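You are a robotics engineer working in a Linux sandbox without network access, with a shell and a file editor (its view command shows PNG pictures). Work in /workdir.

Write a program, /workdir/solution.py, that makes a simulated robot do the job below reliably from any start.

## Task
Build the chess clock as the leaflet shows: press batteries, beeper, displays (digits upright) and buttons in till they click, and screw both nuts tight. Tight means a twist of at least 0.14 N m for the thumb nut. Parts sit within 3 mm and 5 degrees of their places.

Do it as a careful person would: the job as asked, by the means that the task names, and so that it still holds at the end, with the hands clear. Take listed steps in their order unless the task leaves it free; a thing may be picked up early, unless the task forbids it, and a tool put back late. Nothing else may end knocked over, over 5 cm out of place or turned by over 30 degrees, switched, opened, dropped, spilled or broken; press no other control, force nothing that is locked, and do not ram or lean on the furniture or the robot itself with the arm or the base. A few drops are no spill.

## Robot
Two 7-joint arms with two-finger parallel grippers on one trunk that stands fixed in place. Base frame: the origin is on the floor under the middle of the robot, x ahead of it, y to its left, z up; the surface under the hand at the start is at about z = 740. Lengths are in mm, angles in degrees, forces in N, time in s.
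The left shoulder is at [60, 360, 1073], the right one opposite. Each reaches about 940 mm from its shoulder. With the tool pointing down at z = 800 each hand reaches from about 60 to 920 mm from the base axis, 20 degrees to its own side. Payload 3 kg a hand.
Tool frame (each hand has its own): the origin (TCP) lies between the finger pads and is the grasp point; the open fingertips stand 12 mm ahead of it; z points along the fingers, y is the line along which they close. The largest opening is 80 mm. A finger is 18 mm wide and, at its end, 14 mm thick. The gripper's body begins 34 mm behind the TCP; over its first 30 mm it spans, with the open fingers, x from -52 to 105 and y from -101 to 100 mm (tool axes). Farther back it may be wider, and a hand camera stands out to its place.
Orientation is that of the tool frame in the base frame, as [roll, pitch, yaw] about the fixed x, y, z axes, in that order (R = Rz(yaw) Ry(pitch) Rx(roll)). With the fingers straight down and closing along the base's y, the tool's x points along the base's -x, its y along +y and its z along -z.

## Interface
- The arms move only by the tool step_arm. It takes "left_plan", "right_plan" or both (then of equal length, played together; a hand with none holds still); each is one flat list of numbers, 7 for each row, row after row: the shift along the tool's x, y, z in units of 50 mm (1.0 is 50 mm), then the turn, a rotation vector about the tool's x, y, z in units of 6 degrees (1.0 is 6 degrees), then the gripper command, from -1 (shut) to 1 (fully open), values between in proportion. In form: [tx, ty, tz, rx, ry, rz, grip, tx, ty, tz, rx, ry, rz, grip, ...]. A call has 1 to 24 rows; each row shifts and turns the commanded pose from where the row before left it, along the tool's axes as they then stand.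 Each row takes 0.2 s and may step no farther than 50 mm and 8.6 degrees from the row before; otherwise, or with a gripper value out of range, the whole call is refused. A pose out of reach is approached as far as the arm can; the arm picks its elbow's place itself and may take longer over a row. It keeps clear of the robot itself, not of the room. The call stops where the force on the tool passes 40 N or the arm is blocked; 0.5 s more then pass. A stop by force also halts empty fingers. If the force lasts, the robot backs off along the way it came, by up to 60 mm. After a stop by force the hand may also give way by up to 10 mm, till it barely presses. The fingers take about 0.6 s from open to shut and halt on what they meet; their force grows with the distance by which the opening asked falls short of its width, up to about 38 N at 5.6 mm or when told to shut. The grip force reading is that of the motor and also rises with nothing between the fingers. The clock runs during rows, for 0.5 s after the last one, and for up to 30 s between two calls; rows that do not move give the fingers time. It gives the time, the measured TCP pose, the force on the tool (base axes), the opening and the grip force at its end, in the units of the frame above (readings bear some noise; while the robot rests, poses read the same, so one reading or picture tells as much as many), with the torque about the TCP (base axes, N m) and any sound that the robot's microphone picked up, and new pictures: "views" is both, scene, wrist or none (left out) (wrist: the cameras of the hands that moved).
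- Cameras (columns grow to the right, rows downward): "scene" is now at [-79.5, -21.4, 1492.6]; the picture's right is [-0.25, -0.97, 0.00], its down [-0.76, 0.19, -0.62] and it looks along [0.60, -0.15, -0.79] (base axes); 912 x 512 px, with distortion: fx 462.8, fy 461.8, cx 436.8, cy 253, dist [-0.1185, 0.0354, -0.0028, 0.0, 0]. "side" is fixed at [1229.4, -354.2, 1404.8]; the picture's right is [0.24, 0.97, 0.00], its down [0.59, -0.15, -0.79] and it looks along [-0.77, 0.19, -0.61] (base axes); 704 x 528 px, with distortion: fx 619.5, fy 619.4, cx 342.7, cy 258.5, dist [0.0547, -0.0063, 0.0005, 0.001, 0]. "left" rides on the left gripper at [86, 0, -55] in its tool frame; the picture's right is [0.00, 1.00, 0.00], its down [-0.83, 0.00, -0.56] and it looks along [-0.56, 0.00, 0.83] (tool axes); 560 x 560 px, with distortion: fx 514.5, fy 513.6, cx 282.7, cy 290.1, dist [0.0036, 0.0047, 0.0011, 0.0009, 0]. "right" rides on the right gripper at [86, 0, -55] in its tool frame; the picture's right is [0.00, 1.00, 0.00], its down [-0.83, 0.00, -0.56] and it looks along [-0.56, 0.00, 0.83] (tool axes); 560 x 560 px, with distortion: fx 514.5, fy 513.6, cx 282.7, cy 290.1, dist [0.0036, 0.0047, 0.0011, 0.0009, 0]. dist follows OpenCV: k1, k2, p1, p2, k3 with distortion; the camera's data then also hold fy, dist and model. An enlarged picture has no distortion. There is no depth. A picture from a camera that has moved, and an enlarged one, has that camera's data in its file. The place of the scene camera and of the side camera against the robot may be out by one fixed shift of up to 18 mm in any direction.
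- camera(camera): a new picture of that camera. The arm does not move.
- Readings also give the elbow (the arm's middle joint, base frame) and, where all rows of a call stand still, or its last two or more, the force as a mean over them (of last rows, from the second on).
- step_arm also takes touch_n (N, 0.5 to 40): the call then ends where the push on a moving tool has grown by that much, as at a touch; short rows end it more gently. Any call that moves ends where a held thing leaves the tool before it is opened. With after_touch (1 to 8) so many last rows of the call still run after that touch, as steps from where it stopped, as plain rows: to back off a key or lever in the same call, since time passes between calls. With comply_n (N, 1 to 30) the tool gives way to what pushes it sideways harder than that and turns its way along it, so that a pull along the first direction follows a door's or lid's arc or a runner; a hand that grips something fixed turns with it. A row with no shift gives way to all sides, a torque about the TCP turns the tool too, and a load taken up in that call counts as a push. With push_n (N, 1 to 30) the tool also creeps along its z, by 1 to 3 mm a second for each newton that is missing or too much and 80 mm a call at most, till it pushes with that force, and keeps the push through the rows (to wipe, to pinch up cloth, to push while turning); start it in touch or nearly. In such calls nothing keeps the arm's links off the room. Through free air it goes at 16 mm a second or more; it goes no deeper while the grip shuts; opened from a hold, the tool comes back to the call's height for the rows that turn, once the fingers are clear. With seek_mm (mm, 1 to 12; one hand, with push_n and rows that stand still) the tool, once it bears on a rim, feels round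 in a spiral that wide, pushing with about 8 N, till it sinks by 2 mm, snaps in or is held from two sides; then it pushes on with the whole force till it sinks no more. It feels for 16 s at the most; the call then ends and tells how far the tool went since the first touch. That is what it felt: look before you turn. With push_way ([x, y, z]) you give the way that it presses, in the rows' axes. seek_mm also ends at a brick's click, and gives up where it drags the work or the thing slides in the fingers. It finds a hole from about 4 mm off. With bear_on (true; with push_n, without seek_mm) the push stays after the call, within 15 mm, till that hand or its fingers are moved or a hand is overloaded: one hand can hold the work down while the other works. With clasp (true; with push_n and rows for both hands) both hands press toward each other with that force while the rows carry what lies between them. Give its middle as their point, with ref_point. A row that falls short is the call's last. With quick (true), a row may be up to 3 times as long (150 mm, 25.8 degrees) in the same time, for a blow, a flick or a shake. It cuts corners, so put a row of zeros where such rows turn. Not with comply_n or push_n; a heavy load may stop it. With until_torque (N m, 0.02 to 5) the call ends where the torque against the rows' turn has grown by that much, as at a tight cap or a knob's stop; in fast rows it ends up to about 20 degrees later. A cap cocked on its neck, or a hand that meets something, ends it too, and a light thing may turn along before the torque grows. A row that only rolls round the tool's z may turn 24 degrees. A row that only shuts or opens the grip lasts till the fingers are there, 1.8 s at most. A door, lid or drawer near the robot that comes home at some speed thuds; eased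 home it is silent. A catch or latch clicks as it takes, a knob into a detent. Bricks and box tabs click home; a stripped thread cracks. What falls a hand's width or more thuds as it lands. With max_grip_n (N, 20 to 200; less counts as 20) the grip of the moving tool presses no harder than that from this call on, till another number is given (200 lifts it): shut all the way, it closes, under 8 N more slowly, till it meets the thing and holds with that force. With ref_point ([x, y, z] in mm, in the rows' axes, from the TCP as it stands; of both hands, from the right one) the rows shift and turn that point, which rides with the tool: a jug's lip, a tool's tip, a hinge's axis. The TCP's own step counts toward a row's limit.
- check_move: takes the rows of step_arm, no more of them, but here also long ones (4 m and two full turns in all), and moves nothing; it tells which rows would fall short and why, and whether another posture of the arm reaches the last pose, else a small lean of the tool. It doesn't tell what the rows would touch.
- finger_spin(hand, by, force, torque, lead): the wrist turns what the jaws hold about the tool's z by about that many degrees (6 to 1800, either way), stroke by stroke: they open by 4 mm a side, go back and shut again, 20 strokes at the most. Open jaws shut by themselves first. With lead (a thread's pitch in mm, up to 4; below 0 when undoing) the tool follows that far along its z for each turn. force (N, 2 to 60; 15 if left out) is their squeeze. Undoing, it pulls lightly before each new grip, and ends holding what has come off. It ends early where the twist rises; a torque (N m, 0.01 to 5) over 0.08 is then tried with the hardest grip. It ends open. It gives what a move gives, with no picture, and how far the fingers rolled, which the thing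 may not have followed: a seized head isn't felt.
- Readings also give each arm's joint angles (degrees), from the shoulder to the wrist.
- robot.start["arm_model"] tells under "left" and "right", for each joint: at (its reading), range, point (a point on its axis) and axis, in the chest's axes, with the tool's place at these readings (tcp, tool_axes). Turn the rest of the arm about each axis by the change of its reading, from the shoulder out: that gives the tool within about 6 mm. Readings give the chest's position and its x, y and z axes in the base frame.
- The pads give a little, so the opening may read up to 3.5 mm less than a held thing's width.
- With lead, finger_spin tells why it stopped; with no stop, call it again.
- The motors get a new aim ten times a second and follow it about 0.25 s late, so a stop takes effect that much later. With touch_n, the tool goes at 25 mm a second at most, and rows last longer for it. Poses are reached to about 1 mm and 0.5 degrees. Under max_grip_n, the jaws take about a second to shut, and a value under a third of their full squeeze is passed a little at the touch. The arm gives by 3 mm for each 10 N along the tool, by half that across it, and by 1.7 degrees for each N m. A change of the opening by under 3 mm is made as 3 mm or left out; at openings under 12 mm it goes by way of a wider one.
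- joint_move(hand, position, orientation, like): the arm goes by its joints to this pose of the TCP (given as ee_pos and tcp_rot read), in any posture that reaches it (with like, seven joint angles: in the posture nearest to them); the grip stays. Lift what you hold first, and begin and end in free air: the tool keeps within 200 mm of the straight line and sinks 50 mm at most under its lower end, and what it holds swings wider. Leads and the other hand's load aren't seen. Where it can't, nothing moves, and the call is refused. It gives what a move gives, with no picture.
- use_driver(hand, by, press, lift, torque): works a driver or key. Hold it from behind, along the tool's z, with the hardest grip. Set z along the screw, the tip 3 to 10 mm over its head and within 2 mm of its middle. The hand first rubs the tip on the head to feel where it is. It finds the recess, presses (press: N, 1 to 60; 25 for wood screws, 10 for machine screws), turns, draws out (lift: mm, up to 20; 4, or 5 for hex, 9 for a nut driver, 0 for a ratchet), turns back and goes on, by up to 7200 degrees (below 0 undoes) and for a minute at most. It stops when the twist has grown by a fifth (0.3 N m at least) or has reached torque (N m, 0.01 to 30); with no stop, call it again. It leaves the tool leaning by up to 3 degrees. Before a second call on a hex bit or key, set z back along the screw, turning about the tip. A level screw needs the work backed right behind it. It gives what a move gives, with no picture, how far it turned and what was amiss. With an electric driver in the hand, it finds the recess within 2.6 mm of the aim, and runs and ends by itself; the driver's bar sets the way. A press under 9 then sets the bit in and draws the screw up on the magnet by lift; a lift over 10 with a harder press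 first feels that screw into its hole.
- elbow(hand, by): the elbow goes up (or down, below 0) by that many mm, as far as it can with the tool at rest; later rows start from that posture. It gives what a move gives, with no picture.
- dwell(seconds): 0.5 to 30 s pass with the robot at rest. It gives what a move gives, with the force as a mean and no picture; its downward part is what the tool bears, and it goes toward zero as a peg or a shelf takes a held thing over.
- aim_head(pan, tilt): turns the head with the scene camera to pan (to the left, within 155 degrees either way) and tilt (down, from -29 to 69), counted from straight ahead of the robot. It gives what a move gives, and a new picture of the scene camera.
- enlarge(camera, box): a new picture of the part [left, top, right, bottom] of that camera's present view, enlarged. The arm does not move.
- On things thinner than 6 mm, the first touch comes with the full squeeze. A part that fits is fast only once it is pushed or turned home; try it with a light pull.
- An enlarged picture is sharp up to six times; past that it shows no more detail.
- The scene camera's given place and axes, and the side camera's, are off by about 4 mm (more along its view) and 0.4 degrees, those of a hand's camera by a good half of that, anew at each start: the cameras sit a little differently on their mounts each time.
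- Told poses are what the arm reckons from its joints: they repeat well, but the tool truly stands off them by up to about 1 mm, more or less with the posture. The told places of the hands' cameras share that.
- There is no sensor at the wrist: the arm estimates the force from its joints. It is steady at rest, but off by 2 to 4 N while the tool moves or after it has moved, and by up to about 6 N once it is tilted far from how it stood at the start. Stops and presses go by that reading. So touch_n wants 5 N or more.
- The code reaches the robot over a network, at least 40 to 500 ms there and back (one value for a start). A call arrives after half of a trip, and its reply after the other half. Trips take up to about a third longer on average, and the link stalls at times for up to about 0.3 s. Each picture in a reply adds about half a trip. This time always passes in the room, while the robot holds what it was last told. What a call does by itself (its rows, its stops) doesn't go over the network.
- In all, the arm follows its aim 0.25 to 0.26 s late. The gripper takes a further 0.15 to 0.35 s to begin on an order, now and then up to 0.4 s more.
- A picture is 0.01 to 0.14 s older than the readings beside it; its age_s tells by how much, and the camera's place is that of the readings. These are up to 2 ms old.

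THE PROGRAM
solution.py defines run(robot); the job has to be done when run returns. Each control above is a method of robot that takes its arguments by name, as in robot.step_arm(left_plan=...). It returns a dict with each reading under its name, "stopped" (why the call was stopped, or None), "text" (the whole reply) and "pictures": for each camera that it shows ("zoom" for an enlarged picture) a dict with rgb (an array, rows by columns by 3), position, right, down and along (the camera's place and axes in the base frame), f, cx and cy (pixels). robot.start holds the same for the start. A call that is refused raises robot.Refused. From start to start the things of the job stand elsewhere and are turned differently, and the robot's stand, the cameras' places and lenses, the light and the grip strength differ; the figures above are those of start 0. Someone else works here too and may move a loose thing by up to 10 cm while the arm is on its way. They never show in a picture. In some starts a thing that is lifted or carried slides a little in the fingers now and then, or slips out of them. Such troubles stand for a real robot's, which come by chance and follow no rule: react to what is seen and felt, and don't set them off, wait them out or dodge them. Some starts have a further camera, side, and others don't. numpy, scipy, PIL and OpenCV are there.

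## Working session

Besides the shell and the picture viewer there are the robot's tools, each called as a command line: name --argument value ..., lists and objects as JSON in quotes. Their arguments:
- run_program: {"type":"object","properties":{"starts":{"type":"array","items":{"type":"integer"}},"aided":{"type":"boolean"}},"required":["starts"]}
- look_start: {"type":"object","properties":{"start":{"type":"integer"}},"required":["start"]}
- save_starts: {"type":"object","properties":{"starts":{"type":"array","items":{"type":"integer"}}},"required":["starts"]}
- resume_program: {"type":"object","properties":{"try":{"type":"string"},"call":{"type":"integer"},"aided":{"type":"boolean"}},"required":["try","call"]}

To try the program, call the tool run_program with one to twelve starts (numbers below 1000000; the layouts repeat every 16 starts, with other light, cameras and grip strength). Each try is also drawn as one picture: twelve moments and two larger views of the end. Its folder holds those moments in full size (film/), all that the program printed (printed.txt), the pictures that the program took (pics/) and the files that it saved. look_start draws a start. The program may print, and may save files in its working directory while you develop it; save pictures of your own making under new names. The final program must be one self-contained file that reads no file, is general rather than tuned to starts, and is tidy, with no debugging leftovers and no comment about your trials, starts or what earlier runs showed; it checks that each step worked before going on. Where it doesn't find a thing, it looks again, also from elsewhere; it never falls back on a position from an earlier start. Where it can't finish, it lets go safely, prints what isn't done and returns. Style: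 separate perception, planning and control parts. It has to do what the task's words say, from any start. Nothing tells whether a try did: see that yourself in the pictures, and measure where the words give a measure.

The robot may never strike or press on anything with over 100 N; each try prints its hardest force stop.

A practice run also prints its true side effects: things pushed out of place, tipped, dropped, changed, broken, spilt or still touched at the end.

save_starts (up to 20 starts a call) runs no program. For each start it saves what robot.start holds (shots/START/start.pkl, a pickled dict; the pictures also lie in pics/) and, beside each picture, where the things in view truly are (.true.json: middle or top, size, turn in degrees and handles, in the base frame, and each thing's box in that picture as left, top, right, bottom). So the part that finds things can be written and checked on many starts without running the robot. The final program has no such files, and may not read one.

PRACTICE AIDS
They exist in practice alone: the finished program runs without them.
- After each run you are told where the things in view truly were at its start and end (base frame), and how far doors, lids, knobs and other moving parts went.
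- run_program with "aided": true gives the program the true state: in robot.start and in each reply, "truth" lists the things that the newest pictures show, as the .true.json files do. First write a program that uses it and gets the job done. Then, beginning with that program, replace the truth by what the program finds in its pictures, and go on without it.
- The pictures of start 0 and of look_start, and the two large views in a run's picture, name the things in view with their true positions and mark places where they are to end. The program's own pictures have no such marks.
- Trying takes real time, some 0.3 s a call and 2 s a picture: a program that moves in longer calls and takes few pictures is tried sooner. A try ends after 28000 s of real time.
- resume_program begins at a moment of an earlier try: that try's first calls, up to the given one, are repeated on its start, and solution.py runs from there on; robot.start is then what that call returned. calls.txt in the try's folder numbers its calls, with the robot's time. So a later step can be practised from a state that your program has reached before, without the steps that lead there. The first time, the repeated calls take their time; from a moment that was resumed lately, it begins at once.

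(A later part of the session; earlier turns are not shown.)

```bash
cd /workdir; cat src/50_kin.py src/52_grasps.py src/54_planner.py
```

```text
# ======================================================================================
# Planning: reach, clearance and the choice of grasps
# ======================================================================================


WRIST = np.array([0.0, 0.0, -207.0])        # in the tool frame


def wrist_bottom(tool):
    """How low the wrist's joints may hang with the tool at that pose."""
    return tool(WRIST)[2] - 145 * np.sin(np.radians(tool.tilt))


class Kinematics:
    """One arm's joints, from the robot's own description of them."""

    EASY = np.array([0.0, 25.0, 0.0, 110.0, 0.0, 50.0, -45.0])
    STIFFNESS = np.array([0.25, 0.2, 1.0, 0.2, 0.3, 0.2, 0.1])

    def __init__(self, model, chest):
        self.rest = np.array(model["at"], float)
        self.limits = np.array(model["range"], float)
        self.points = chest(model["point"])
        self.axes = unit(model["axis"]) @ chest.R.T
        self.tool = chest @ Pose(model["tcp"], unit(model["tool_axes"]).T)
        self.shoulder = self.points[0]
        self.efforts = {}

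    def chain(self, joints):
        """Points on the joint axes, the axes and the tool's pose."""
        moved, points, axes = Pose(), [], []
        for point, axis, rot in zip(self.points, self.axes,
                                    turn(self.axes * (joints - self.rest)[:, None])):
            points.append(moved(point))
            axes.append(moved.R @ axis)
            moved = moved @ Pose(point - rot @ point, rot)
        return np.array(points), np.array(axes), moved @ self.tool

    def strain(self, joints):
        """How awkward a posture is: far from the easy one, near a limit, or stretched out."""
        room = np.minimum(joints - self.limits[:, 0], self.limits[:, 1] - joints)
        return float(np.linalg.norm(self.STIFFNESS * (joints - self.EASY))
                     + 2 * np.maximum(25 - room, 0).sum() + 2 * max(60 - joints[3], 0))

    def settle(self, target, seed, bias=None, margin=7.0):
        """Joints that reach target, found from seed and drawn towards bias; None if it fails."""
        low, high = self.limits[:, 0] + margin, self.limits[:, 1] - margin
        low[3] = max(low[3], 36.0)
        bias = self.EASY if bias is None else bias
        joints = np.clip(seed, low, high)
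        for _ in range(40):
            points, axes, tool = self.chain(joints)
            miss = target.offset_from(tool) * [1, 1, 1, 4, 4, 4]
            slopes = np.vstack([np.radians(np.cross(axes, tool.p - points)).T, 4 * axes.T])
            pull = (0.05 * self.STIFFNESS) ** 2
            change, free = np.zeros(7), np.ones(7, bool)
            for _ in range(3):
                part = slopes[:, free]
                change[:] = 0
                change[free] = np.linalg.solve(
                    part.T @ part + np.diag(pull[free] + 0.002 + 1e-3 * np.linalg.norm(miss)),
                    part.T @ miss + (pull * (bias - joints))[free])
                stuck = ((joints <= low) & (change < 0)) | ((joints >= high) & (change > 0))
                if not stuck.any():
                    break
                free &= ~stuck
            change *= min(1.0, 30 / max(np.abs(change).max(), 1e-9))
            joints = np.clip(joints + change, low, high)
            if np.abs(change).max() < 0.3:
                break
        miss = target.offset_from(self.chain(joints)[2])
        return joints if np.linalg.norm(miss[:3]) < 1.5 and np.linalg.norm(miss[3:]) < 1 else None

    def posture(self, target):
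        """The least awkward joints for a tool pose, or None where it is out of reach."""
        wrist = target(WRIST)
        if np.linalg.norm(wrist - self.shoulder) > 810:
            return None
        seed = self.EASY.copy()
        seed[0] = heading(wrist - self.shoulder) * self.axes[0, 2]
        _, axes, tool = self.chain(seed)
        tipped = shortest_turn(tool.R[:, 2], target.R[:, 2])
        roll = turn_of(target.R @ (tipped @ tool.R).T) @ (tipped @ axes[6])
        found = []
        for last in seed[6] + roll + np.array([-360.0, 0.0, 360.0]):
            if self.limits[6, 0] - 50 < last < self.limits[6, 1] + 50:
                found.append(self.settle(target, np.r_[seed[:6], last]))
        return min((joints for joints in found if joints is not None), key=self.strain, default=None)

    def effort(self, target):
        """The cost of reaching a tool pose; endless where it is out of reach."""
        key = tuple(np.round(np.r_[target.p / 4, target.R[:, 1:].ravel() * 20]).astype(int))
        if key not in self.efforts:
            joints = self.posture(target)
            self.efforts[key] = np.inf if joints is None else self.strain(joints) / 10
        return self.efforts[key]


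class Grasp:
    """The tool's pose in a part's frame, the part's width between the pads, and a cost."""

    def __init__(self, pose, width, cost=0.0):
        self.pose, self.width, self.cost = pose, width, cost


def pinches(site, inward, across, width, depths, cost=0.0):
    """Grasps that close along across, with the fingertips at each depth inward of the site."""
    grasps = []
    for (rank, depth), lean, sign in itertools.product(enumerate(depths), (0, -12, 12, -24, 24), (1, -1)):
        axes = np.c_[np.cross(sign * across, inward), sign * across, inward] @ turn([0, lean, 0])
        reach = (depth - 9 * abs(np.sin(np.radians(lean)))) / np.cos(np.radians(lean))
        if reach > 2:
            pose = Pose(site, axes).advanced(reach - FINGERTIP)
            grasps.append(Grasp(pose, width, cost + 1.5 * rank + abs(lean) / 6))
    return grasps


def from_above(x, y, z, across, width, depths, cost=0.0):
    return pinches([x, y, z], -Z_AXIS, across, width, depths, cost)


def from_end(z, inward, width, depths):
    """Along a round part's axis."""
    return [grasp for angle in range(0, 180, 15)
            for grasp in pinches([0, 0, z], inward * Z_AXIS, level(angle), width, depths)]


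def from_side(z, width, depths, cost=0.0):
    """On the flanks of a round part that lies with its x down."""
    return pinches([0, 0, z], X_AXIS, Y_AXIS, width, depths, cost)


def by_ends(z, length, depths):
    """On the two ends of a round part that lies with its x down."""
    return [grasp for y in (0, -4, 4)
            for grasp in pinches([0, y, z], X_AXIS, Z_AXIS, length, depths, 2 + abs(y) / 2)]


def display_grasps():
    """From the front; and, for one that has fallen over, from the back and from either edge."""
    grasps = from_above(0, 0, 14, X_AXIS, 58, [10, 7]) + pinches([0, 0, 0], Z_AXIS, X_AXIS, 58, [9], 2)
    grasps += from_above(0, 0, 14, Y_AXIS, 24, [6.2, 10])
    for side in (-1, 1):
        grasps += from_above(side * 12, 0, 14, Y_AXIS, 24, [6.2, 10], 4)
        grasps += pinches([side * 15, 0, 0], Z_AXIS, Y_AXIS, 24, [10, 7])
        grasps += pinches([0, side * 12, 3], -side * Y_AXIS, X_AXIS, 58, [14])
        grasps += pinches([0, side * 12, 7], -side * Y_AXIS, Z_AXIS, 14, [10])
    return grasps


def rocker_grasps():
    """Beside the axle; best with the axle on the camera's side of the fingers."""
    grasps = [grasp for x in (-20, 20) for depth, cost in ((7, 0), (4.5, 10))
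              for grasp in from_above(x, 0, 5, Y_AXIS, 10, [depth], cost)]
    return [Grasp(grasp.pose, grasp.width, grasp.cost + 8 * (grasp.pose.inverse().p[0] < 0)) for grasp in grasps]


def plunger_grasps():
    """By either end; and, for one that has fallen over, by the stem, the head's flanks or its faces."""
    return [*from_end(37, -1, 22, [11]), *from_end(0, 1, 8, [14]), *from_side(12, 8, [4, 2.5]),
            *from_side(31, 22, [6, 3], 8), *pinches([-11, 0, 31], X_AXIS, Z_AXIS, 12, [6], 12)]


GRASPS = {
    CASE: [*from_above(0, -48.5, 26, Y_AXIS, 3, [13]),
           *(grasp for side in (-1, 1) for grasp in from_above(side * 35, 48.5, 26, Y_AXIS, 3, [13], 4)),
           *(grasp for side in (-1, 1) for grasp in from_above(side * 83.5, 30, 26, X_AXIS, 3, [13], 8))],
    BEEPER: from_end(15, -1, 16, [9.5, 7.5]) + from_end(0, 1, 16, [6]) + from_side(-2.5, 16, [6]),
    BATTERY: [*(grasp for z in (0, -10, 10) for grasp in from_side(z, 14.5, [4, 5.5, 2.5], abs(z) / 3)),
              *by_ends(0, 50, [5.5, 3])],
    BOARD: from_above(0, 12, 14, X_AXIS, 16, [8]) + from_above(0, 12, 14, Y_AXIS, 24, [9], 0.5),
    DISPLAY: display_grasps(),
    BUTTON: [*from_end(22, -1, 13, [7.3]), *from_end(0, 1, 13, [10]), *from_side(2.5, 13, [5, 3]),
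             *from_side(11, 13, [5, 3], 1), *by_ends(11, 22, [5.5, 3])],
    ROCKER: rocker_grasps(),
    COVER: [*(grasp for x in (0, -25, 25) for grasp in from_above(x, 34, 28, Y_AXIS, 24, [11], abs(x) / 10)),
            *from_above(0, -2, 15, X_AXIS, 23.6, [11], 2)],
    NUT: [*from_end(14, -1, 19.8, [7.5, 5, 4]), *from_end(0, 1, 19.8, [7.5]), *from_side(-1.5, 19.8, [6]),
          *from_side(9, 19.8, [6], 1), *by_ends(7, 14, [6])],
    WHITE_PLUNGER: plunger_grasps(),
    BLACK_PLUNGER: plunger_grasps(),
}
TURNABLE = (BEEPER, DISPLAY, BUTTON, NUT, WHITE_PLUNGER, BLACK_PLUNGER)      # by passing from hand to hand


class Load:
    """A thing between the pads, with its pose in the tool frame as it was gripped and as last seen."""

    def __init__(self, thing, pose, width):
        self.thing, self.kind, self.width = thing, thing.kind, width
        self.gripped = self.pose = thing.kind.rolled(pose, Z_AXIS)

    def tool_for(self, pose):
        """The tool's pose that puts the thing at that pose."""
        return pose @ self.pose.inverse()


FAR_APART = 12.0


def gap_between(one, other):
    """The distance between two (shape, pose) pairs, up to FAR_APART; below zero where they overlap."""
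    gap = FAR_APART
    for (shape, pose), (solid, solid_pose) in ((one, other), (other, one)):
        points = (solid_pose.inverse() @ pose)(shape.probes)
        low, high = solid.bounds
        points = points[((points > low - gap) & (points < high + gap)).all(1)]
        if len(points):
            gap = min(gap, solid.distance(points).min())
    return gap


def crowding(gap):
    return np.inf if gap < 0.4 else max(12 / (gap + 0.6) - 1, 0)


def viewing_pose(arm, point, yaw, lean, distance):
    """The tool pose that puts the point in the middle of the hand camera's picture."""
    axes = tool_axes(yaw, lean)
    return Pose(np.asarray(point, float) - axes @ arm.mount([0, 0, distance]), axes)


class Choice:
    """An option of the planner, with its cost."""

    def __init__(self, cost, **details):
        self.cost = cost
        vars(self).update(details)


def cheapest(choices):
    return min((choice for choice in choices if choice and choice.cost < np.inf),
               key=lambda choice: choice.cost, default=None)


class Planner:
    """Chooses grasps and poses by clearance and reach; it holds for the world as it now is."""

    DETOUR = 20.0                           # the cost of having to set a part down on the way

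    def __init__(self, world, arms, lenient=False):
        self.world, self.arms, self.lenient = world, arms, lenient
        self.placements = {}

    def other(self, arm):
        return next(other for other in self.arms if other is not arm)

    def nearest_arm(self, point):
        return min(self.arms, key=lambda arm: np.linalg.norm(point - arm.kinematics.shoulder))

    def slots_in_reach(self):
        places = self.world.clock.pose([slot.pose.p for slot in SLOTS])
        return all(np.linalg.norm((place - self.nearest_arm(place).kinematics.shoulder)[:2]) < 765 for place in places)

    def crowding_of(self, body, skipped=()):
        """The cost of a (shape, pose) pair's nearness to the table and to what lies on it."""
        shape, pose = body
        points = pose(shape.probes)
        if points[:, 2].min() < TABLE_Z + 0.6:
            return np.inf
        cost, low, high = 0.0, points.min(0) - 30, points.max(0) + 30
        for thing in self.world.others(*skipped):
            outline = thing.outline
            if (outline.max(0) > low).all() and (outline.min(0) < high).all():
                doubt = 0.0 if self.lenient and thing.kind is not LEAFLET else thing.doubt
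                gap = gap_between(body, (thing.kind.shape, thing.pose.lifted(-doubt)))
                cost += crowding(gap if gap == FAR_APART else gap - doubt)
        return min(cost, 60.0) if self.lenient else cost

    def reach(self, arm, tool):
        """The cost of an arm's posture, and of its being far over on the other arm's side."""
        return arm.kinematics.effort(tool) + max(-arm.side * tool.p[1] - 150, 0) / 20

    def stance(self, arm, tool, opening, skipped=()):
        """The cost of having the hand at that pose."""
        cost = self.crowding_of((hand_shape(opening), tool), skipped)
        return cost + self.reach(arm, tool) if cost < np.inf else cost

    def repetition(self, arm, thing, tool):
        """The cost of trying what has failed before."""
        return sum(5 + 3 * (pick.arm is arm) + 6 * (np.linalg.norm(tool.offset_from(pick.tool)) < 20)
                   for pick in self.world.mishaps_at(thing))

    def placement(self, arm, load, slot):
        """The best pose in the case's frame in which the arm can put its load into the slot."""
        key = arm.name, slot.name, tuple(np.round(np.r_[load.pose.p, load.pose.R.ravel()], 2) + 0.0)
        if key not in self.placements:
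            clock, options = self.world.clock, []
            for pose in slot.variants:
                tool = load.tool_for(pose)
                if angle_between(tool.R[:, 2], -Z_AXIS) < (4 if slot.kind is NUT else 30):
                    cost = crowding(gap_between((hand_shape(load.width + 3), tool), (clock.kind.shape, Pose())))
                    if cost < np.inf:
                        cost += self.stance(arm, clock.pose @ tool, load.width + 3, [clock, load.thing])
                    options.append(Choice(cost, pose=pose))
            self.placements[key] = cheapest(options)
        return self.placements[key]

    def taking(self, giver, load):
        """The grasp by which the other hand can take a part from its top, in a posture that its wrist allows."""
        top, options = load.pose.R[:, 2], []
        if load.kind not in TURNABLE or top[0] > 0.3 or top[2] < -0.3:
            return None
        for grasp in GRASPS[load.kind]:
            tool = load.pose @ grasp.pose
            crosswise = not load.kind.round and giver.side * tool.R[1, 0] < -0.99
            if grasp.pose.R[2, 2] < -0.999 and (tool.R[1, 1] < -0.99 or crosswise):
                gap = gap_between((hand_shape(load.width), Pose()), (hand_shape(grasp.width + 8 * crosswise), tool))
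                options.append(Choice(grasp.cost + crowding(gap - 0.5), grasp=grasp, tool=tool))
        return cheapest(options)

    def meeting(self, giver):
        """Where the giver is to hold out its load."""
        taking = self.taking(giver, giver.load)
        lean = -angle_between(taking.tool.R[:, 2], Z_AXIS) / 2
        options = []
        for x, height in itertools.product((560, 500, 620), (130, 170)):
            tool = Pose([x, 0, TABLE_Z + height], tool_axes(-90 * giver.side, lean))
            tool = tool.lifted(max(TABLE_Z + 100 - wrist_bottom(tool), 0))
            options.append(Choice(height / 40 + self.stance(giver, tool, 30)
                                  + self.stance(self.other(giver), tool @ taking.tool, 30)
                                  + self.stance(self.other(giver), (tool @ taking.tool).advanced(-80), 30), tool=tool))
        return cheapest(options)

    def onward(self, arm, load, slot):
        """The cost of getting a load from the hand into the slot."""
        direct = self.placement(arm, load, slot)
        if direct:
            return min(direct.cost, self.DETOUR)
        taking = self.taking(arm, load)
        if taking:
            taken = Load(load.thing, taking.grasp.pose.inverse(), taking.grasp.width)
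            placement = self.placement(self.other(arm), taken, slot)
            return min(taking.cost + (placement.cost if placement else np.inf), self.DETOUR)
        return self.DETOUR + 5

    def pick(self, thing, slot=None, arms=None):
        """The best arm, grasp and opening for a thing that is bound for the slot, if for any."""
        best = None
        pose = thing.kind.rolled(thing.pose)
        for grasp in sorted(GRASPS[thing.kind], key=lambda grasp: grasp.cost):
            if best and grasp.cost + 2 > best.cost:
                break
            tool = pose @ grasp.pose
            if angle_between(tool.R[:, 2], -Z_AXIS) > 36:
                continue
            opened = cheapest(Choice(extra + self.crowding_of((hand_shape(grasp.width + spare), tool), [thing]),
                                     opening=grasp.width + spare) for spare, extra in ((8, 0), (4.5, 2)))
            for arm in (arms or self.arms) if opened else ():
                cost = grasp.cost + opened.cost + self.reach(arm, tool) + self.repetition(arm, thing, tool)
                if cost < (best.cost if best else np.inf):
                    load = Load(thing, grasp.pose.inverse(), grasp.width)
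                    cost += self.onward(arm, load, slot) if slot else 0
                    option = Choice(cost, thing=thing, arm=arm, grasp=grasp, tool=tool, opening=opened.opening)
                    best = cheapest([best, option])
        return best

    def blocker(self, thing):
        """The loose part that alone keeps the fingers from a thing, if it can itself be picked up."""
        near = [other for other in self.world.others(thing) if other.distance(thing.centre)[0] < 120]
        for other in () if self.pick(thing) else near:
            cleared = copy.copy(self.world)
            cleared.things = self.world.others(other)
            if other.kind in PARTS and Planner(cleared, self.arms).pick(thing) and self.pick(other):
                return other
        return None

    def upright_at(self, point, opening, yaw, arms=None):
        """The handiest arm and pose, with the fingers down and square to the yaw, at a point."""
        poses = [Pose(point, tool_axes(yaw + quarter)) for quarter in range(0, 360, 90)]
        return cheapest(Choice(self.stance(arm, pose, opening) + np.linalg.norm(pose.offset_from(arm.aim)) / 60,
                               arm=arm, pose=pose) for arm in arms or self.arms for pose in poses)

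    def vantage(self, point):
        """An arm and a pose from which its camera looks as steeply as may be down at a point."""
        options = []
        for arm, yaw, lean in itertools.product(self.arms, (0, -90, 90), (34, 20, 5)):
            pose = viewing_pose(arm, point, heading(point - arm.kinematics.shoulder) + yaw, lean, 320)
            options.append(Choice(self.stance(arm, pose, 80) - lean / 4, arm=arm, pose=pose))
        return cheapest(options)

    def way_out(self, arm, thing):
        """The shift that takes a thing best away from its neighbours and towards the arm."""
        def cost(shift):
            return sum(self.crowding_of((thing.kind.shape, thing.pose.shifted(share * shift).lifted(3)), [thing])
                       for share in (0.3, 1)) + np.linalg.norm(thing.centre + shift - arm.kinematics.shoulder) / 20

        return min((25 * level(angle) for angle in range(0, 360, 30)), key=cost)

    def overhead(self, arm, pose):
        """The pose, raised over all that lies about and drawn back from the leaflet."""
        points = pose(hand_shape(80).probes)
        if arm.load:
            points = np.vstack([points, (pose @ arm.load.pose)(arm.load.kind.shape.corners)])
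        skyline = max((thing.outline[:, 2].max() for thing in self.world.things if thing.kind is not LEAFLET),
                      default=TABLE_Z + 150)
        pose = pose.lifted(max(max(skyline, TABLE_Z + 50) + 20 - min(points[:, 2].min(), wrist_bottom(pose)), 0))
        for leaflet in self.world.of_kind(LEAFLET):
            normal = leaflet.pose.R[:, 2]
            ahead = (pose.p - leaflet.pose.p) @ normal
            pose = pose.shifted(unit(normal * [1, 1, 0]) * max(125 - ahead, 0) / np.linalg.norm(normal[:2]))
        return pose

    def route(self, arm, goal, joints):
        """Poses that lead over everything to the goal, turning the way that the joints allow."""
        start, end = self.overhead(arm, arm.aim), self.overhead(arm, goal)
        change = joints - arm.joints
        count = int(np.abs(change).max() / 30) + 1
        between = [Pose(start.towards(end, share).p, arm.kinematics.chain(arm.joints + change * share)[2].R)
                   for share in np.arange(1, count) / count]
        return [arm.aim.lifted(start.p[2] - arm.aim.p[2]), start, *(self.overhead(arm, pose) for pose in between),
                end, goal.lifted(end.p[2] - goal.p[2]), goal]

    def lookout(self, arm, tool, backs):
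        """A free pose at one of these distances back from the tool's; near the trunk it leans in from farther out."""
        across = level(heading(tool.p - arm.kinematics.shoulder) + 90)
        poses = (Pose(tool.p, turn(lean * across) @ tool.R).advanced(-back) for lean in (0, 12, 24) for back in backs)
        return next((pose for pose in poses if self.stance(arm, pose, 40) < 25), None)

    def both_sides(self, arm, pose):
        """Free poses to either side of this one, for pictures that give depth."""
        sides = [pose.shifted(pose.R[:, 1] * shift) for shift in (50, -50)]
        return [side if self.stance(arm, side, 80) < 25 else pose for side in sides]

    def clock_lookout(self, arm, tool, point):
        """A pose near the tool's from which the camera sees much of the clock past the load."""
        clock, options = self.world.clock, []
        points = clock.pose(clock.kind.shape.points[::3])
        weights = np.exp(-np.linalg.norm(points - point, axis=1) / 80)
        for back, x, y in itertools.product((90, 130), (0, -45, -90), (0, -60, 60)):
            pose = (tool @ Pose([x, y, 0])).lifted(back)
            seen = weights @ arm.preview(pose).shows(points) / weights.sum()
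            options.append(Choice(np.linalg.norm(pose.p - tool.p) / 60 - 10 * seen, pose=pose))
        for option in sorted(options, key=lambda option: option.cost):
            if self.stance(arm, option.pose, 40) < 25:
                return option.pose
        return None


class FloorPlan:
    """The table from above, as a grid, for finding room on it."""

    PITCH, ORIGIN, SIZE = 5.0, np.array([300.0, -750.0]), (130, 300)
    ELBOW_ROOM = 30                         # to be kept free of parts round the case

    def __init__(self, world, arms):
        self.world = world
        self.places = self.ORIGIN + self.PITCH * np.stack(np.indices(self.SIZE), -1)
        self.shoulders = {arm.name: arm.kinematics.shoulder[:2] for arm in arms}

    def covered(self, outlines):
        mask = np.zeros(self.SIZE, np.uint8)
        for outline in outlines:
            cells = np.round((outline[:, :2] - self.ORIGIN) / self.PITCH).astype(np.int32)
            cv2.fillConvexPoly(mask, cv2.convexHull(np.ascontiguousarray(cells[:, ::-1])), 1)
        return mask

    def room(self, outlines, footprint):
        """For each place, the gap that a footprint there leaves to the outlines and the table's edge."""
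        free = self.covered([self.world.outline]) & (1 - self.covered(outlines))
        distance = cv2.distanceTransform(free, cv2.DIST_L2, 5) * self.PITCH
        kernel = self.covered([footprint[:, :2] + self.ORIGIN + 22 * self.PITCH])[:45, :45]
        kernel[22, 22] = 1
        return cv2.erode(distance, kernel)

    def stretch(self, names, points):
        """For each place, how far points that go with it lie beyond the easy reach of these arms."""
        spans = [np.linalg.norm(self.places + point[:2] - self.shoulders[name], axis=-1)
                 for name in names for point in points]
        return np.max([np.maximum(span - 745, 400 - span) for span in spans], axis=0).clip(0)

    def best_places(self, costs, poses, count):
        """The cheapest few poses, given a map of costs for each pose about the origin."""
        costs = np.array(costs)[:, ::2, ::2]
        order = np.unravel_index(np.argsort(costs, axis=None)[:count], costs.shape)
        return [poses[index].shifted([*self.places[2 * row, 2 * column], TABLE_Z])
                for index, row, column in zip(*order) if costs[index, row, column] < np.inf]

    def spots(self, arm, thing, rest, kept_free=()):
        """Good poses in which the arm might set a thing down, the best first."""
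        outlines = [other.outline for other in self.world.others(thing)] + list(kept_free)
        middle, poses, costs = np.zeros((1, 3)), [], []
        remoteness = (self.stretch([arm.name], middle) + self.stretch(self.shoulders, middle) / 30
                      + np.linalg.norm(self.places - thing.pose.p[:2], axis=-1) / 100)
        for yaw in range(0, 360, 30):
            poses.append(flat_pose([0, 0, 0], yaw) @ rest)
            room = self.room(outlines, poses[-1](thing.kind.shape.corners))
            cost = np.where(room < 10, np.inf, np.maximum(40 - room, 0))
            costs.append(cost + remoteness + abs(wrap(yaw - 90, 180)) / 20)
        return self.best_places(costs, poses, 400)

    def site(self):
        """Where the case had best stand: within reach of both arms, with little to clear away."""
        clock = self.world.clock
        small = [thing for thing in self.world.of_kind(*PARTS) if thing.kind.span < 100]
        fixed = [thing.outline for thing in self.world.others(clock, *small)]
        poses, costs = [], []
        for change in range(-90, 91, 15):
            poses.append(flat_pose([0, 0, 0], clock.pose.yaw + change))
            footprint = poses[-1](CASE.shape.corners)
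            room = self.room(fixed, footprint)
            cost = np.where(room < 10, np.inf, np.maximum(20 - room, 0)) + abs(change) / 15
            cost += self.stretch(self.shoulders, poses[-1]([slot.pose.p for slot in SLOTS]))
            cost += np.linalg.norm(self.places - clock.pose.p[:2], axis=-1) / 50
            costs.append(cost + sum(8 * (self.room([thing.outline], footprint) < self.ELBOW_ROOM) for thing in small))
        return self.best_places(costs, poses, 1)
```

```bash
cd /workdir; cat src/60_control.py src/62_inspector.py
```

```text
# ======================================================================================
# Control: the arms and their cameras
# ======================================================================================


class Setback(Exception):
    """A step did not work out; it may be tried again."""


class Link:
    """Calls the robot and keeps its newest readings."""

    def __init__(self, robot):
        self.robot = robot
        self.readings = dict(robot.start)
        self.clicks = 0                     # how many have been heard

    def call(self, name, **arguments):
        try:
            reply = getattr(self.robot, name)(**arguments)
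        except self.robot.Refused as refusal:
            raise Setback(f"{name} was refused: {refusal}") from None
        self.readings.update(reply)
        self.clicks += any(sound in str(reply.get("heard")) for sound in ("snap", "click"))
        return reply


class Arm:
    """One arm with its gripper and its camera."""

    ROW_SHIFT, ROW_TURN, CALL_ROWS = 45.0, 8.0, 24
    CAMERA = Pose([86, 0, -55], turn([0, -34.22, 0]) @ turn([0, 0, 90]))      # in the tool frame, as built

    def __init__(self, link, name):
        self.link, self.name = link, name
        start = link.readings
        chest = Pose(start["chest position"], np.array(start["chest axes"], float).T)
        self.kinematics = Kinematics(start["arm_model"][name], chest)
        self.side = 1.0 if name == "left" else -1.0
        self.drift = np.zeros(3)            # from the told TCP to the one that goes with the camera's told place
        self.aim = self.pose                # the commanded pose, from which rows are counted
        self.opening = min(self.width, 80.0)
        self.lens = View(start["pictures"][name])
        self.correction, self.calibrated, self.palette = Pose(), False, None
        self.load = None

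    def reading(self, what):
        return self.link.readings[f"{self.name}_{what}"]

    @property
    def pose(self):
        rot = Rotation.from_euler("xyz", self.reading("tcp_rot"), degrees=True).as_matrix()
        return Pose(self.reading("ee_pos") + self.drift, rot)

    @property
    def joints(self):
        return np.array(self.reading("joint angles"), float)

    @property
    def width(self):
        return float(self.reading("grip_width"))

    @property
    def force(self):
        return np.array(self.reading("contact_force"), float)

    @property
    def lag(self):
        """How far the tool is from its aim, in mm and degrees together."""
        return float(np.linalg.norm(self.aim.offset_from(self.pose)))

    @property
    def mount(self):
        """The camera's pose in the tool frame."""
        return self.CAMERA @ self.correction

    def command(self, name, aim, **arguments):
        """A call that is to take the tool to the aim; returns why it was stopped, if it was."""
        stopped = self.link.call(name, **arguments)["stopped"] or ""
        self.aim = self.pose if stopped or aim is None else aim
        if "left the tool" in stopped:
            self.load = None
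        return stopped

    def expect(self, stopped, reason=None):
        """Any stop is a setback, but for one with that reason; tells whether there was one."""
        if stopped and not (reason and reason in stopped):
            raise Setback(f"the {self.name} arm was stopped: {stopped}")
        return bool(stopped)

    def play(self, poses, **options):
        """Sends one row for each pose; returns why they were stopped, if they were."""
        for first in range(0, len(poses), self.CALL_ROWS):
            part, plan = poses[first:first + self.CALL_ROWS], []
            for last, pose in zip([self.aim, *part], part):
                step = last.inverse() @ pose
                plan += [float(value) for value in (*step.p / 50, *turn_of(step.R) / 6, self.opening / 40 - 1)]
            stopped = self.command("step_arm", part[-1], **{f"{self.name}_plan": plan}, **options)
            if stopped:
                return stopped
        return ""

    def rows_along(self, poses, shift=ROW_SHIFT):
        """Poses one row apart that lead from the present aim through the given ones."""
        rows, last = [], self.aim
        for pose in poses:
            step = pose.offset_from(last)
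            count = int(max(np.linalg.norm(step[:3]) / shift, np.linalg.norm(step[3:]) / self.ROW_TURN)) + 1
            rows += [last.towards(pose, (index + 1) / count) for index in range(count)]
            last = pose
        return rows

    def move(self, *poses, shift=ROW_SHIFT, leeway=7.0):
        """Straight moves through free air; the aim is then drawn towards where the tool is."""
        self.expect(self.play(self.rows_along(poses, shift)))
        lag = self.lag
        self.aim = self.aim.towards(self.pose, 0.6 if lag < 7 else 1.0)
        if lag > leeway:
            raise Setback(f"the {self.name} arm fell short of its aim")

    def glide(self, pose, way):
        """Comes to a pose slowly and along a direction, which leaves the least error in the joints."""
        self.move(pose.shifted(-12 * way), shift=15)
        self.move(pose.shifted(-5 * way), shift=1.2)
        self.move(pose, shift=1.0)

    def feel(self, shift, force, pace=2.0):
        """Moves by that shift, or till the push has grown by that force; tells whether it has."""
        start, way = self.aim, unit(shift)
        touched = self.expect(self.play(self.rows_along([start.shifted(shift)], pace), touch_n=force), "row's line")
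        if touched:
            self.aim = start.shifted(way * ((self.pose.p - start.p) @ way))
        return touched

    def height_over(self, pose):
        return float(self.pose.p[2] - pose.p[2])

    def swing(self, pose, joints):
        """A move by the joints into the given posture."""
        angles = Rotation.from_matrix(pose.R).as_euler("xyz", degrees=True)
        self.expect(self.command("joint_move", pose, hand=self.name, position=(pose.p - self.drift).tolist(),
                                 orientation=angles.tolist(), like=joints.tolist()))

    def set_opening(self, opening):
        self.opening = float(np.clip(opening, 0, 80))
        self.play([self.aim])

    def screens(self, pose):
        """What hides things from the hand camera."""
        held = [(self.load.kind.shape, pose @ self.load.pose)] if self.load else []
        return [(fingers_shape(round(self.width)), pose), *held]

    def preview(self, pose):
        """The hand camera's view, but for its picture, with the tool at that pose."""
        self.lens.camera, self.lens.screens = pose @ self.mount, self.screens(pose)
        return self.lens

    def photograph(self, points=None, margin=0.0):
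        """A picture of the hand camera, enlarged to the given points and margin (mm) round them."""
        box = None if points is None else zoom_box(self.preview(self.pose), np.atleast_2d(points), margin)
        if box is None:
            picture = self.link.call("camera", camera=self.name)["pictures"][self.name]
        else:
            picture = self.link.call("enlarge", camera=self.name, box=box)["pictures"]["zoom"]
        view = View(picture, self.correction, self.palette)
        change = (view.told @ self.CAMERA.inverse()).p - self.pose.p
        self.drift, self.aim = self.drift + change, self.aim.shifted(change)
        view.screens, self.palette = self.screens(self.pose), view.palette
        return view


def zoom_box(view, points, margin):
    """A box of the view's own proportions round the points; None if it is nearly the whole view."""
    pixels = view.project(points)
    spare = margin * view.scale(points.mean(0))
    low = np.clip(pixels.min(0) - spare, 0, view.size)
    high = np.clip(pixels.max(0) + spare, 0, view.size)
    share = max(((high - low) / view.size).max(), 1 / 5)
    if share > 0.88:
        return None
    half = view.size * share / 2
    middle = np.clip((low + high) / 2, half, view.size - half)
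    return [int(round(v)) for v in (*(middle - half), *(middle + half))]


class Crew:
    """Both arms, moved so that they keep clear of each other and of what is on the table."""

    def __init__(self, link):
        self.link = link
        self.arms = [Arm(link, name) for name in ("left", "right")]
        self.world = World(self.arms)

    def planner(self, lenient=False):
        return Planner(self.world, self.arms, lenient)

    def travel(self, arm, goal, alone=True, leeway=7.0):
        """Takes the hand up, across and down to a pose; the other arm makes way first.

        A load is carried slowly, and swung into another posture only if the arm is in a strait.
        """
        if alone:
            self.park(self.planner().other(arm))
        joints = arm.kinematics.posture(goal)
        if joints is None:
            raise Setback(f"the {arm.name} arm cannot reach its goal")
        *way, above, goal = self.planner().route(arm, goal, joints)
        shift = 20 if arm.load else arm.ROW_SHIFT
        arm.move(*way, shift=shift, leeway=np.inf)
        high = way[-1].lifted(50)
        wanted = arm.kinematics.settle(high, joints)
        if wanted is not None and (arm.lag > 5 or np.abs(arm.joints - wanted).max() > (70 if arm.load else 30)):
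            arm.aim = arm.pose
            arm.move(arm.pose.lifted(50), leeway=np.inf)
            arm.swing(high, wanted)
        arm.move(above, goal, shift=shift, leeway=leeway)

    def bring_over(self, point, opening, height, skew=0.0):
        """Brings a hand, fingers down, to a height over a point in the clock; returns its arm."""
        choice = self.planner().upright_at(point, opening, self.world.clock.pose.yaw + skew)
        if choice is None:
            raise Setback("neither hand can get at the clock")
        choice.arm.opening = opening
        self.travel(choice.arm, choice.pose.lifted(height))
        return choice.arm

    def park(self, *arms):
        for arm in arms:
            rest = Pose([430, arm.side * 550 - 50, TABLE_Z + 260], tool_axes(0))
            if np.linalg.norm(rest.offset_from(arm.pose)) > 10:
                self.travel(arm, rest, alone=False, leeway=50)


class Inspector:
    """Takes the cameras to where they are needed and keeps the world up to date."""

    HEAD_AIM = {"pan": -6, "tilt": 47}
    WORK_AREA = np.array(list(itertools.product((330, 1000), (-740, 620), [TABLE_Z])))
    STANCES = [(0, 25, 300), (0, 0, 200), (-75, 0, 220), (75, 0, 220), (-40, 20, 220), (40, 20, 220), (0, 38, 200)]
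    LEAST_SUPPORT = 0.2

    def __init__(self, crew):
        self.crew, self.link, self.world = crew, crew.link, crew.world
        self.head_correction = Pose()

    def head_views(self):
        """A wide picture of the scene camera, and a close one of the table made of enlarged parts."""
        self.crew.park(*self.crew.arms)
        wide = View(self.link.call("aim_head", **self.HEAD_AIM)["pictures"]["scene"], self.head_correction)
        pixels = wide.project(self.WORK_AREA).clip(0, wide.size)
        low, high, size = pixels.min(0), pixels.max(0), np.round(wide.size * 0.28)
        starts = [np.linspace(a, b - step, int((b - a) / (step - 12)) + 1) for a, b, step in zip(low, high, size)]
        corners = np.round(list(itertools.product(*starts)))
        boxes = np.c_[corners, corners + size].astype(int).tolist()
        tiles = [self.link.call("enlarge", camera="scene", box=box)["pictures"]["zoom"] for box in boxes]
        return wide, View(stitched(tiles), self.head_correction, wide.palette)

    def survey(self):
        """Finds everything anew; returns the scene camera's views."""
        views = self.head_views()
        self.world.survey(*views)
        self.search(self.world.clock.kind)
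        return views

    def search(self, kind):
        """Goes over the table with the hand cameras till a thing of that kind is known."""
        points = [np.array([x, y, TABLE_Z]) for y in (0, 220, 440, -220, -440) for x in (480, 740)]
        if self.world.clock.pose:
            points.insert(0, self.world.clock.centre)
        while not self.world.of_kind(kind):
            if not points:
                raise Setback(f"no {kind.name} is to be seen")
            vantage = self.crew.planner().vantage(points.pop(0))
            if vantage:
                vantage.arm.opening = 80
                self.crew.travel(vantage.arm, vantage.pose, leeway=np.inf)
                self.world.discover(vantage.arm.photograph())

    def begin(self):
        """Finds everything, and with it the errors of the scene camera and of one hand's camera."""
        world = self.world
        wide, close = self.survey()
        seen = world.clock.pose
        self.calibrate_hand(self.crew.planner().nearest_arm(seen.p))
        shift = world.clock.pose.p - seen.p
        close.camera = close.camera.shifted(shift)
        targets = [(CASE.shape, world.clock.pose, [0.2, 0.2, 0.2, 0.05, 0.05, 0.05])]
        targets += [(thing.kind.shape, thing.pose.shifted(shift), [10, 10, 0.3, 0.1, 0.1, 3])
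                    for thing in world.of_kind(COVER, *TRAYS)]
        correction, _ = calibrate([close], targets, 12)
        if np.linalg.norm(correction.p) > 35:
            raise Setback("the cameras do not agree on where the case is")
        self.head_correction = correction
        for view in (wide, close):
            view.camera = view.told @ correction
        world.survey(wide, close)

    def calibrate_hand(self, arm):
        """Finds the hand camera's error from pictures of the case from many sides."""
        clock, views = self.world.clock, []
        for yaw, lean, distance in self.STANCES:
            outward = clock.centre - arm.kinematics.shoulder
            pose = viewing_pose(arm, clock.centre, heading(outward) + yaw, lean, distance)
            poses = (pose.shifted(-back * level(heading(outward))) for back in (0, 30, 60))
            pose = next((pose for pose in poses if self.crew.planner().stance(arm, pose, 80) < 12), None)
            if pose:
                self.crew.travel(arm, pose, leeway=np.inf)
                views.append(arm.photograph())
                if len(views) == 1:
                    self.resight(views[0], clock, 40)
        if len(views) < 3:
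            raise Setback(f"the {arm.name} hand cannot get a good look at the case")
        target = clock.kind.shape, grounded(CASE, clock.pose), [10, 10, 0.05, 0.03, 0.03, 10]
        correction, (pose,) = calibrate(views, [target], 3)
        if min(edge_support([view], clock.kind.shape, pose) for view in views) < 0.3:
            raise Setback("the pictures of the case do not agree")
        arm.correction, arm.calibrated, clock.pose, clock.doubt = correction, True, pose, 0.5

    def resight(self, view, thing, reach):
        sighting = self.world.sight(view, thing, reach)
        if sighting is None:
            raise Setback(f"the {thing.kind.name} is not where it was")
        thing.pose = sighting.pose

    def pictures(self, arm, poses, points, margin):
        views = []
        for pose in poses:
            arm.move(pose, leeway=np.inf)
            views.append(arm.photograph(points, margin))
        return views

    def confirm(self, views, kind, pose, failure):
        if edge_support(views, kind.shape, pose) < self.LEAST_SUPPORT:
            raise Setback(f"the {kind.name} {failure}")
        return pose

    def look_over(self, arm, thing):
        """Finds a thing and its neighbours anew from some way off, and measures it from two sides."""
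        world = self.world
        view = arm.photograph(thing.outline, 70)
        self.resight(view, thing, 12 + 0.05 * thing.kind.span)
        for other in world.others(thing, *world.of_kind(LEAFLET)):
            if other.distance(thing.centre)[0] < 70 and view.shows(other.pose(other.kind.shape.points)).mean() > 0.25:
                sighting = world.sight(view, other, 0)
                if sighting:
                    other.pose, other.doubt = sighting.pose, 0.5
        world.discover(view)
        views = self.pictures(arm, self.crew.planner().both_sides(arm, arm.aim), thing.outline, 10)
        thing.pose = self.confirm(views, thing.kind, world.measured(views, thing), "is not where it was")
        thing.doubt = 0.5

    def look_closely(self, arm, thing):
        """Measures a thing once more, from just above it."""
        views = [arm.photograph(thing.outline, 8)]
        pose = refine(views, thing.kind.shape, thing.pose, [1, 1, 0.25, 0.2, 0.2, 1])
        thing.pose = self.confirm(views, thing.kind, pose, "is not where it was")

    def check_load(self, arm):
        """Measures how a thing sits in the fingers."""
        load = arm.load
        view = arm.photograph((arm.pose @ load.pose)(load.kind.shape.corners), 8)
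        view.camera, view.screens = arm.mount, arm.screens(Pose())[:1]
        pose, slid = held_pose(view, load.kind.shape, load.gripped)
        self.confirm([view], load.kind, pose, "does not sit in the fingers as it did")
        load.pose = load.kind.rolled(pose, Z_AXIS)
        if slid:
            load.gripped = load.pose

    def look_across(self, taker, giver):
        """The pose of the giver's load as the taker's camera sees it, which also reads a display's face."""
        load, believed = giver.load, giver.pose @ giver.load.pose
        sides = [taker.aim.shifted(taker.aim.R[:, 1] * shift) for shift in (35, -35, 0)]
        views = [view.screened(giver.screens(giver.pose)[:1])
                 for view in self.pictures(taker, sides, believed(load.kind.shape.corners), 10)]
        pose = refine(views, load.kind.shape, believed, [1.5, 1.5, 1.5, 0.7, 0.7, 0.7])
        if load.kind is DISPLAY and right_way_round(views, DISPLAY, pose).R[:, 0] @ pose.R[:, 0] < 0:
            load.gripped, load.pose, pose = (turned @ DISPLAY.twin for turned in (load.gripped, load.pose, pose))
        return self.confirm(views, load.kind, pose, f"does not show in the {giver.name} hand")

    def find_clock(self, arm, earlier=()):
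        """Measures the clock in a new picture and the earlier ones; returns them all."""
        clock = self.world.clock
        views = [*earlier, arm.photograph(clock.outline, 15)]
        clock.pose = self.confirm(views, clock.kind, self.world.tracked(views), "is not where it was")
        return views

    def check_seat(self, slot):
        """Looks whether a part that was let go of sits in its place; if it seems not to, from other sides too."""
        clock = self.world.clock
        for skew in (0, 40, 80):
            arm = self.crew.bring_over(clock.pose(slot.top + 85 * Z_AXIS), 80, 0, skew)
            views = self.pictures(arm, self.crew.planner().both_sides(arm, arm.aim), clock.outline, 15)
            clock.pose = self.confirm(views, clock.kind, self.world.tracked(views), "is not where it was")
            if self.world.sits(views, slot):
                return True
        return False
```

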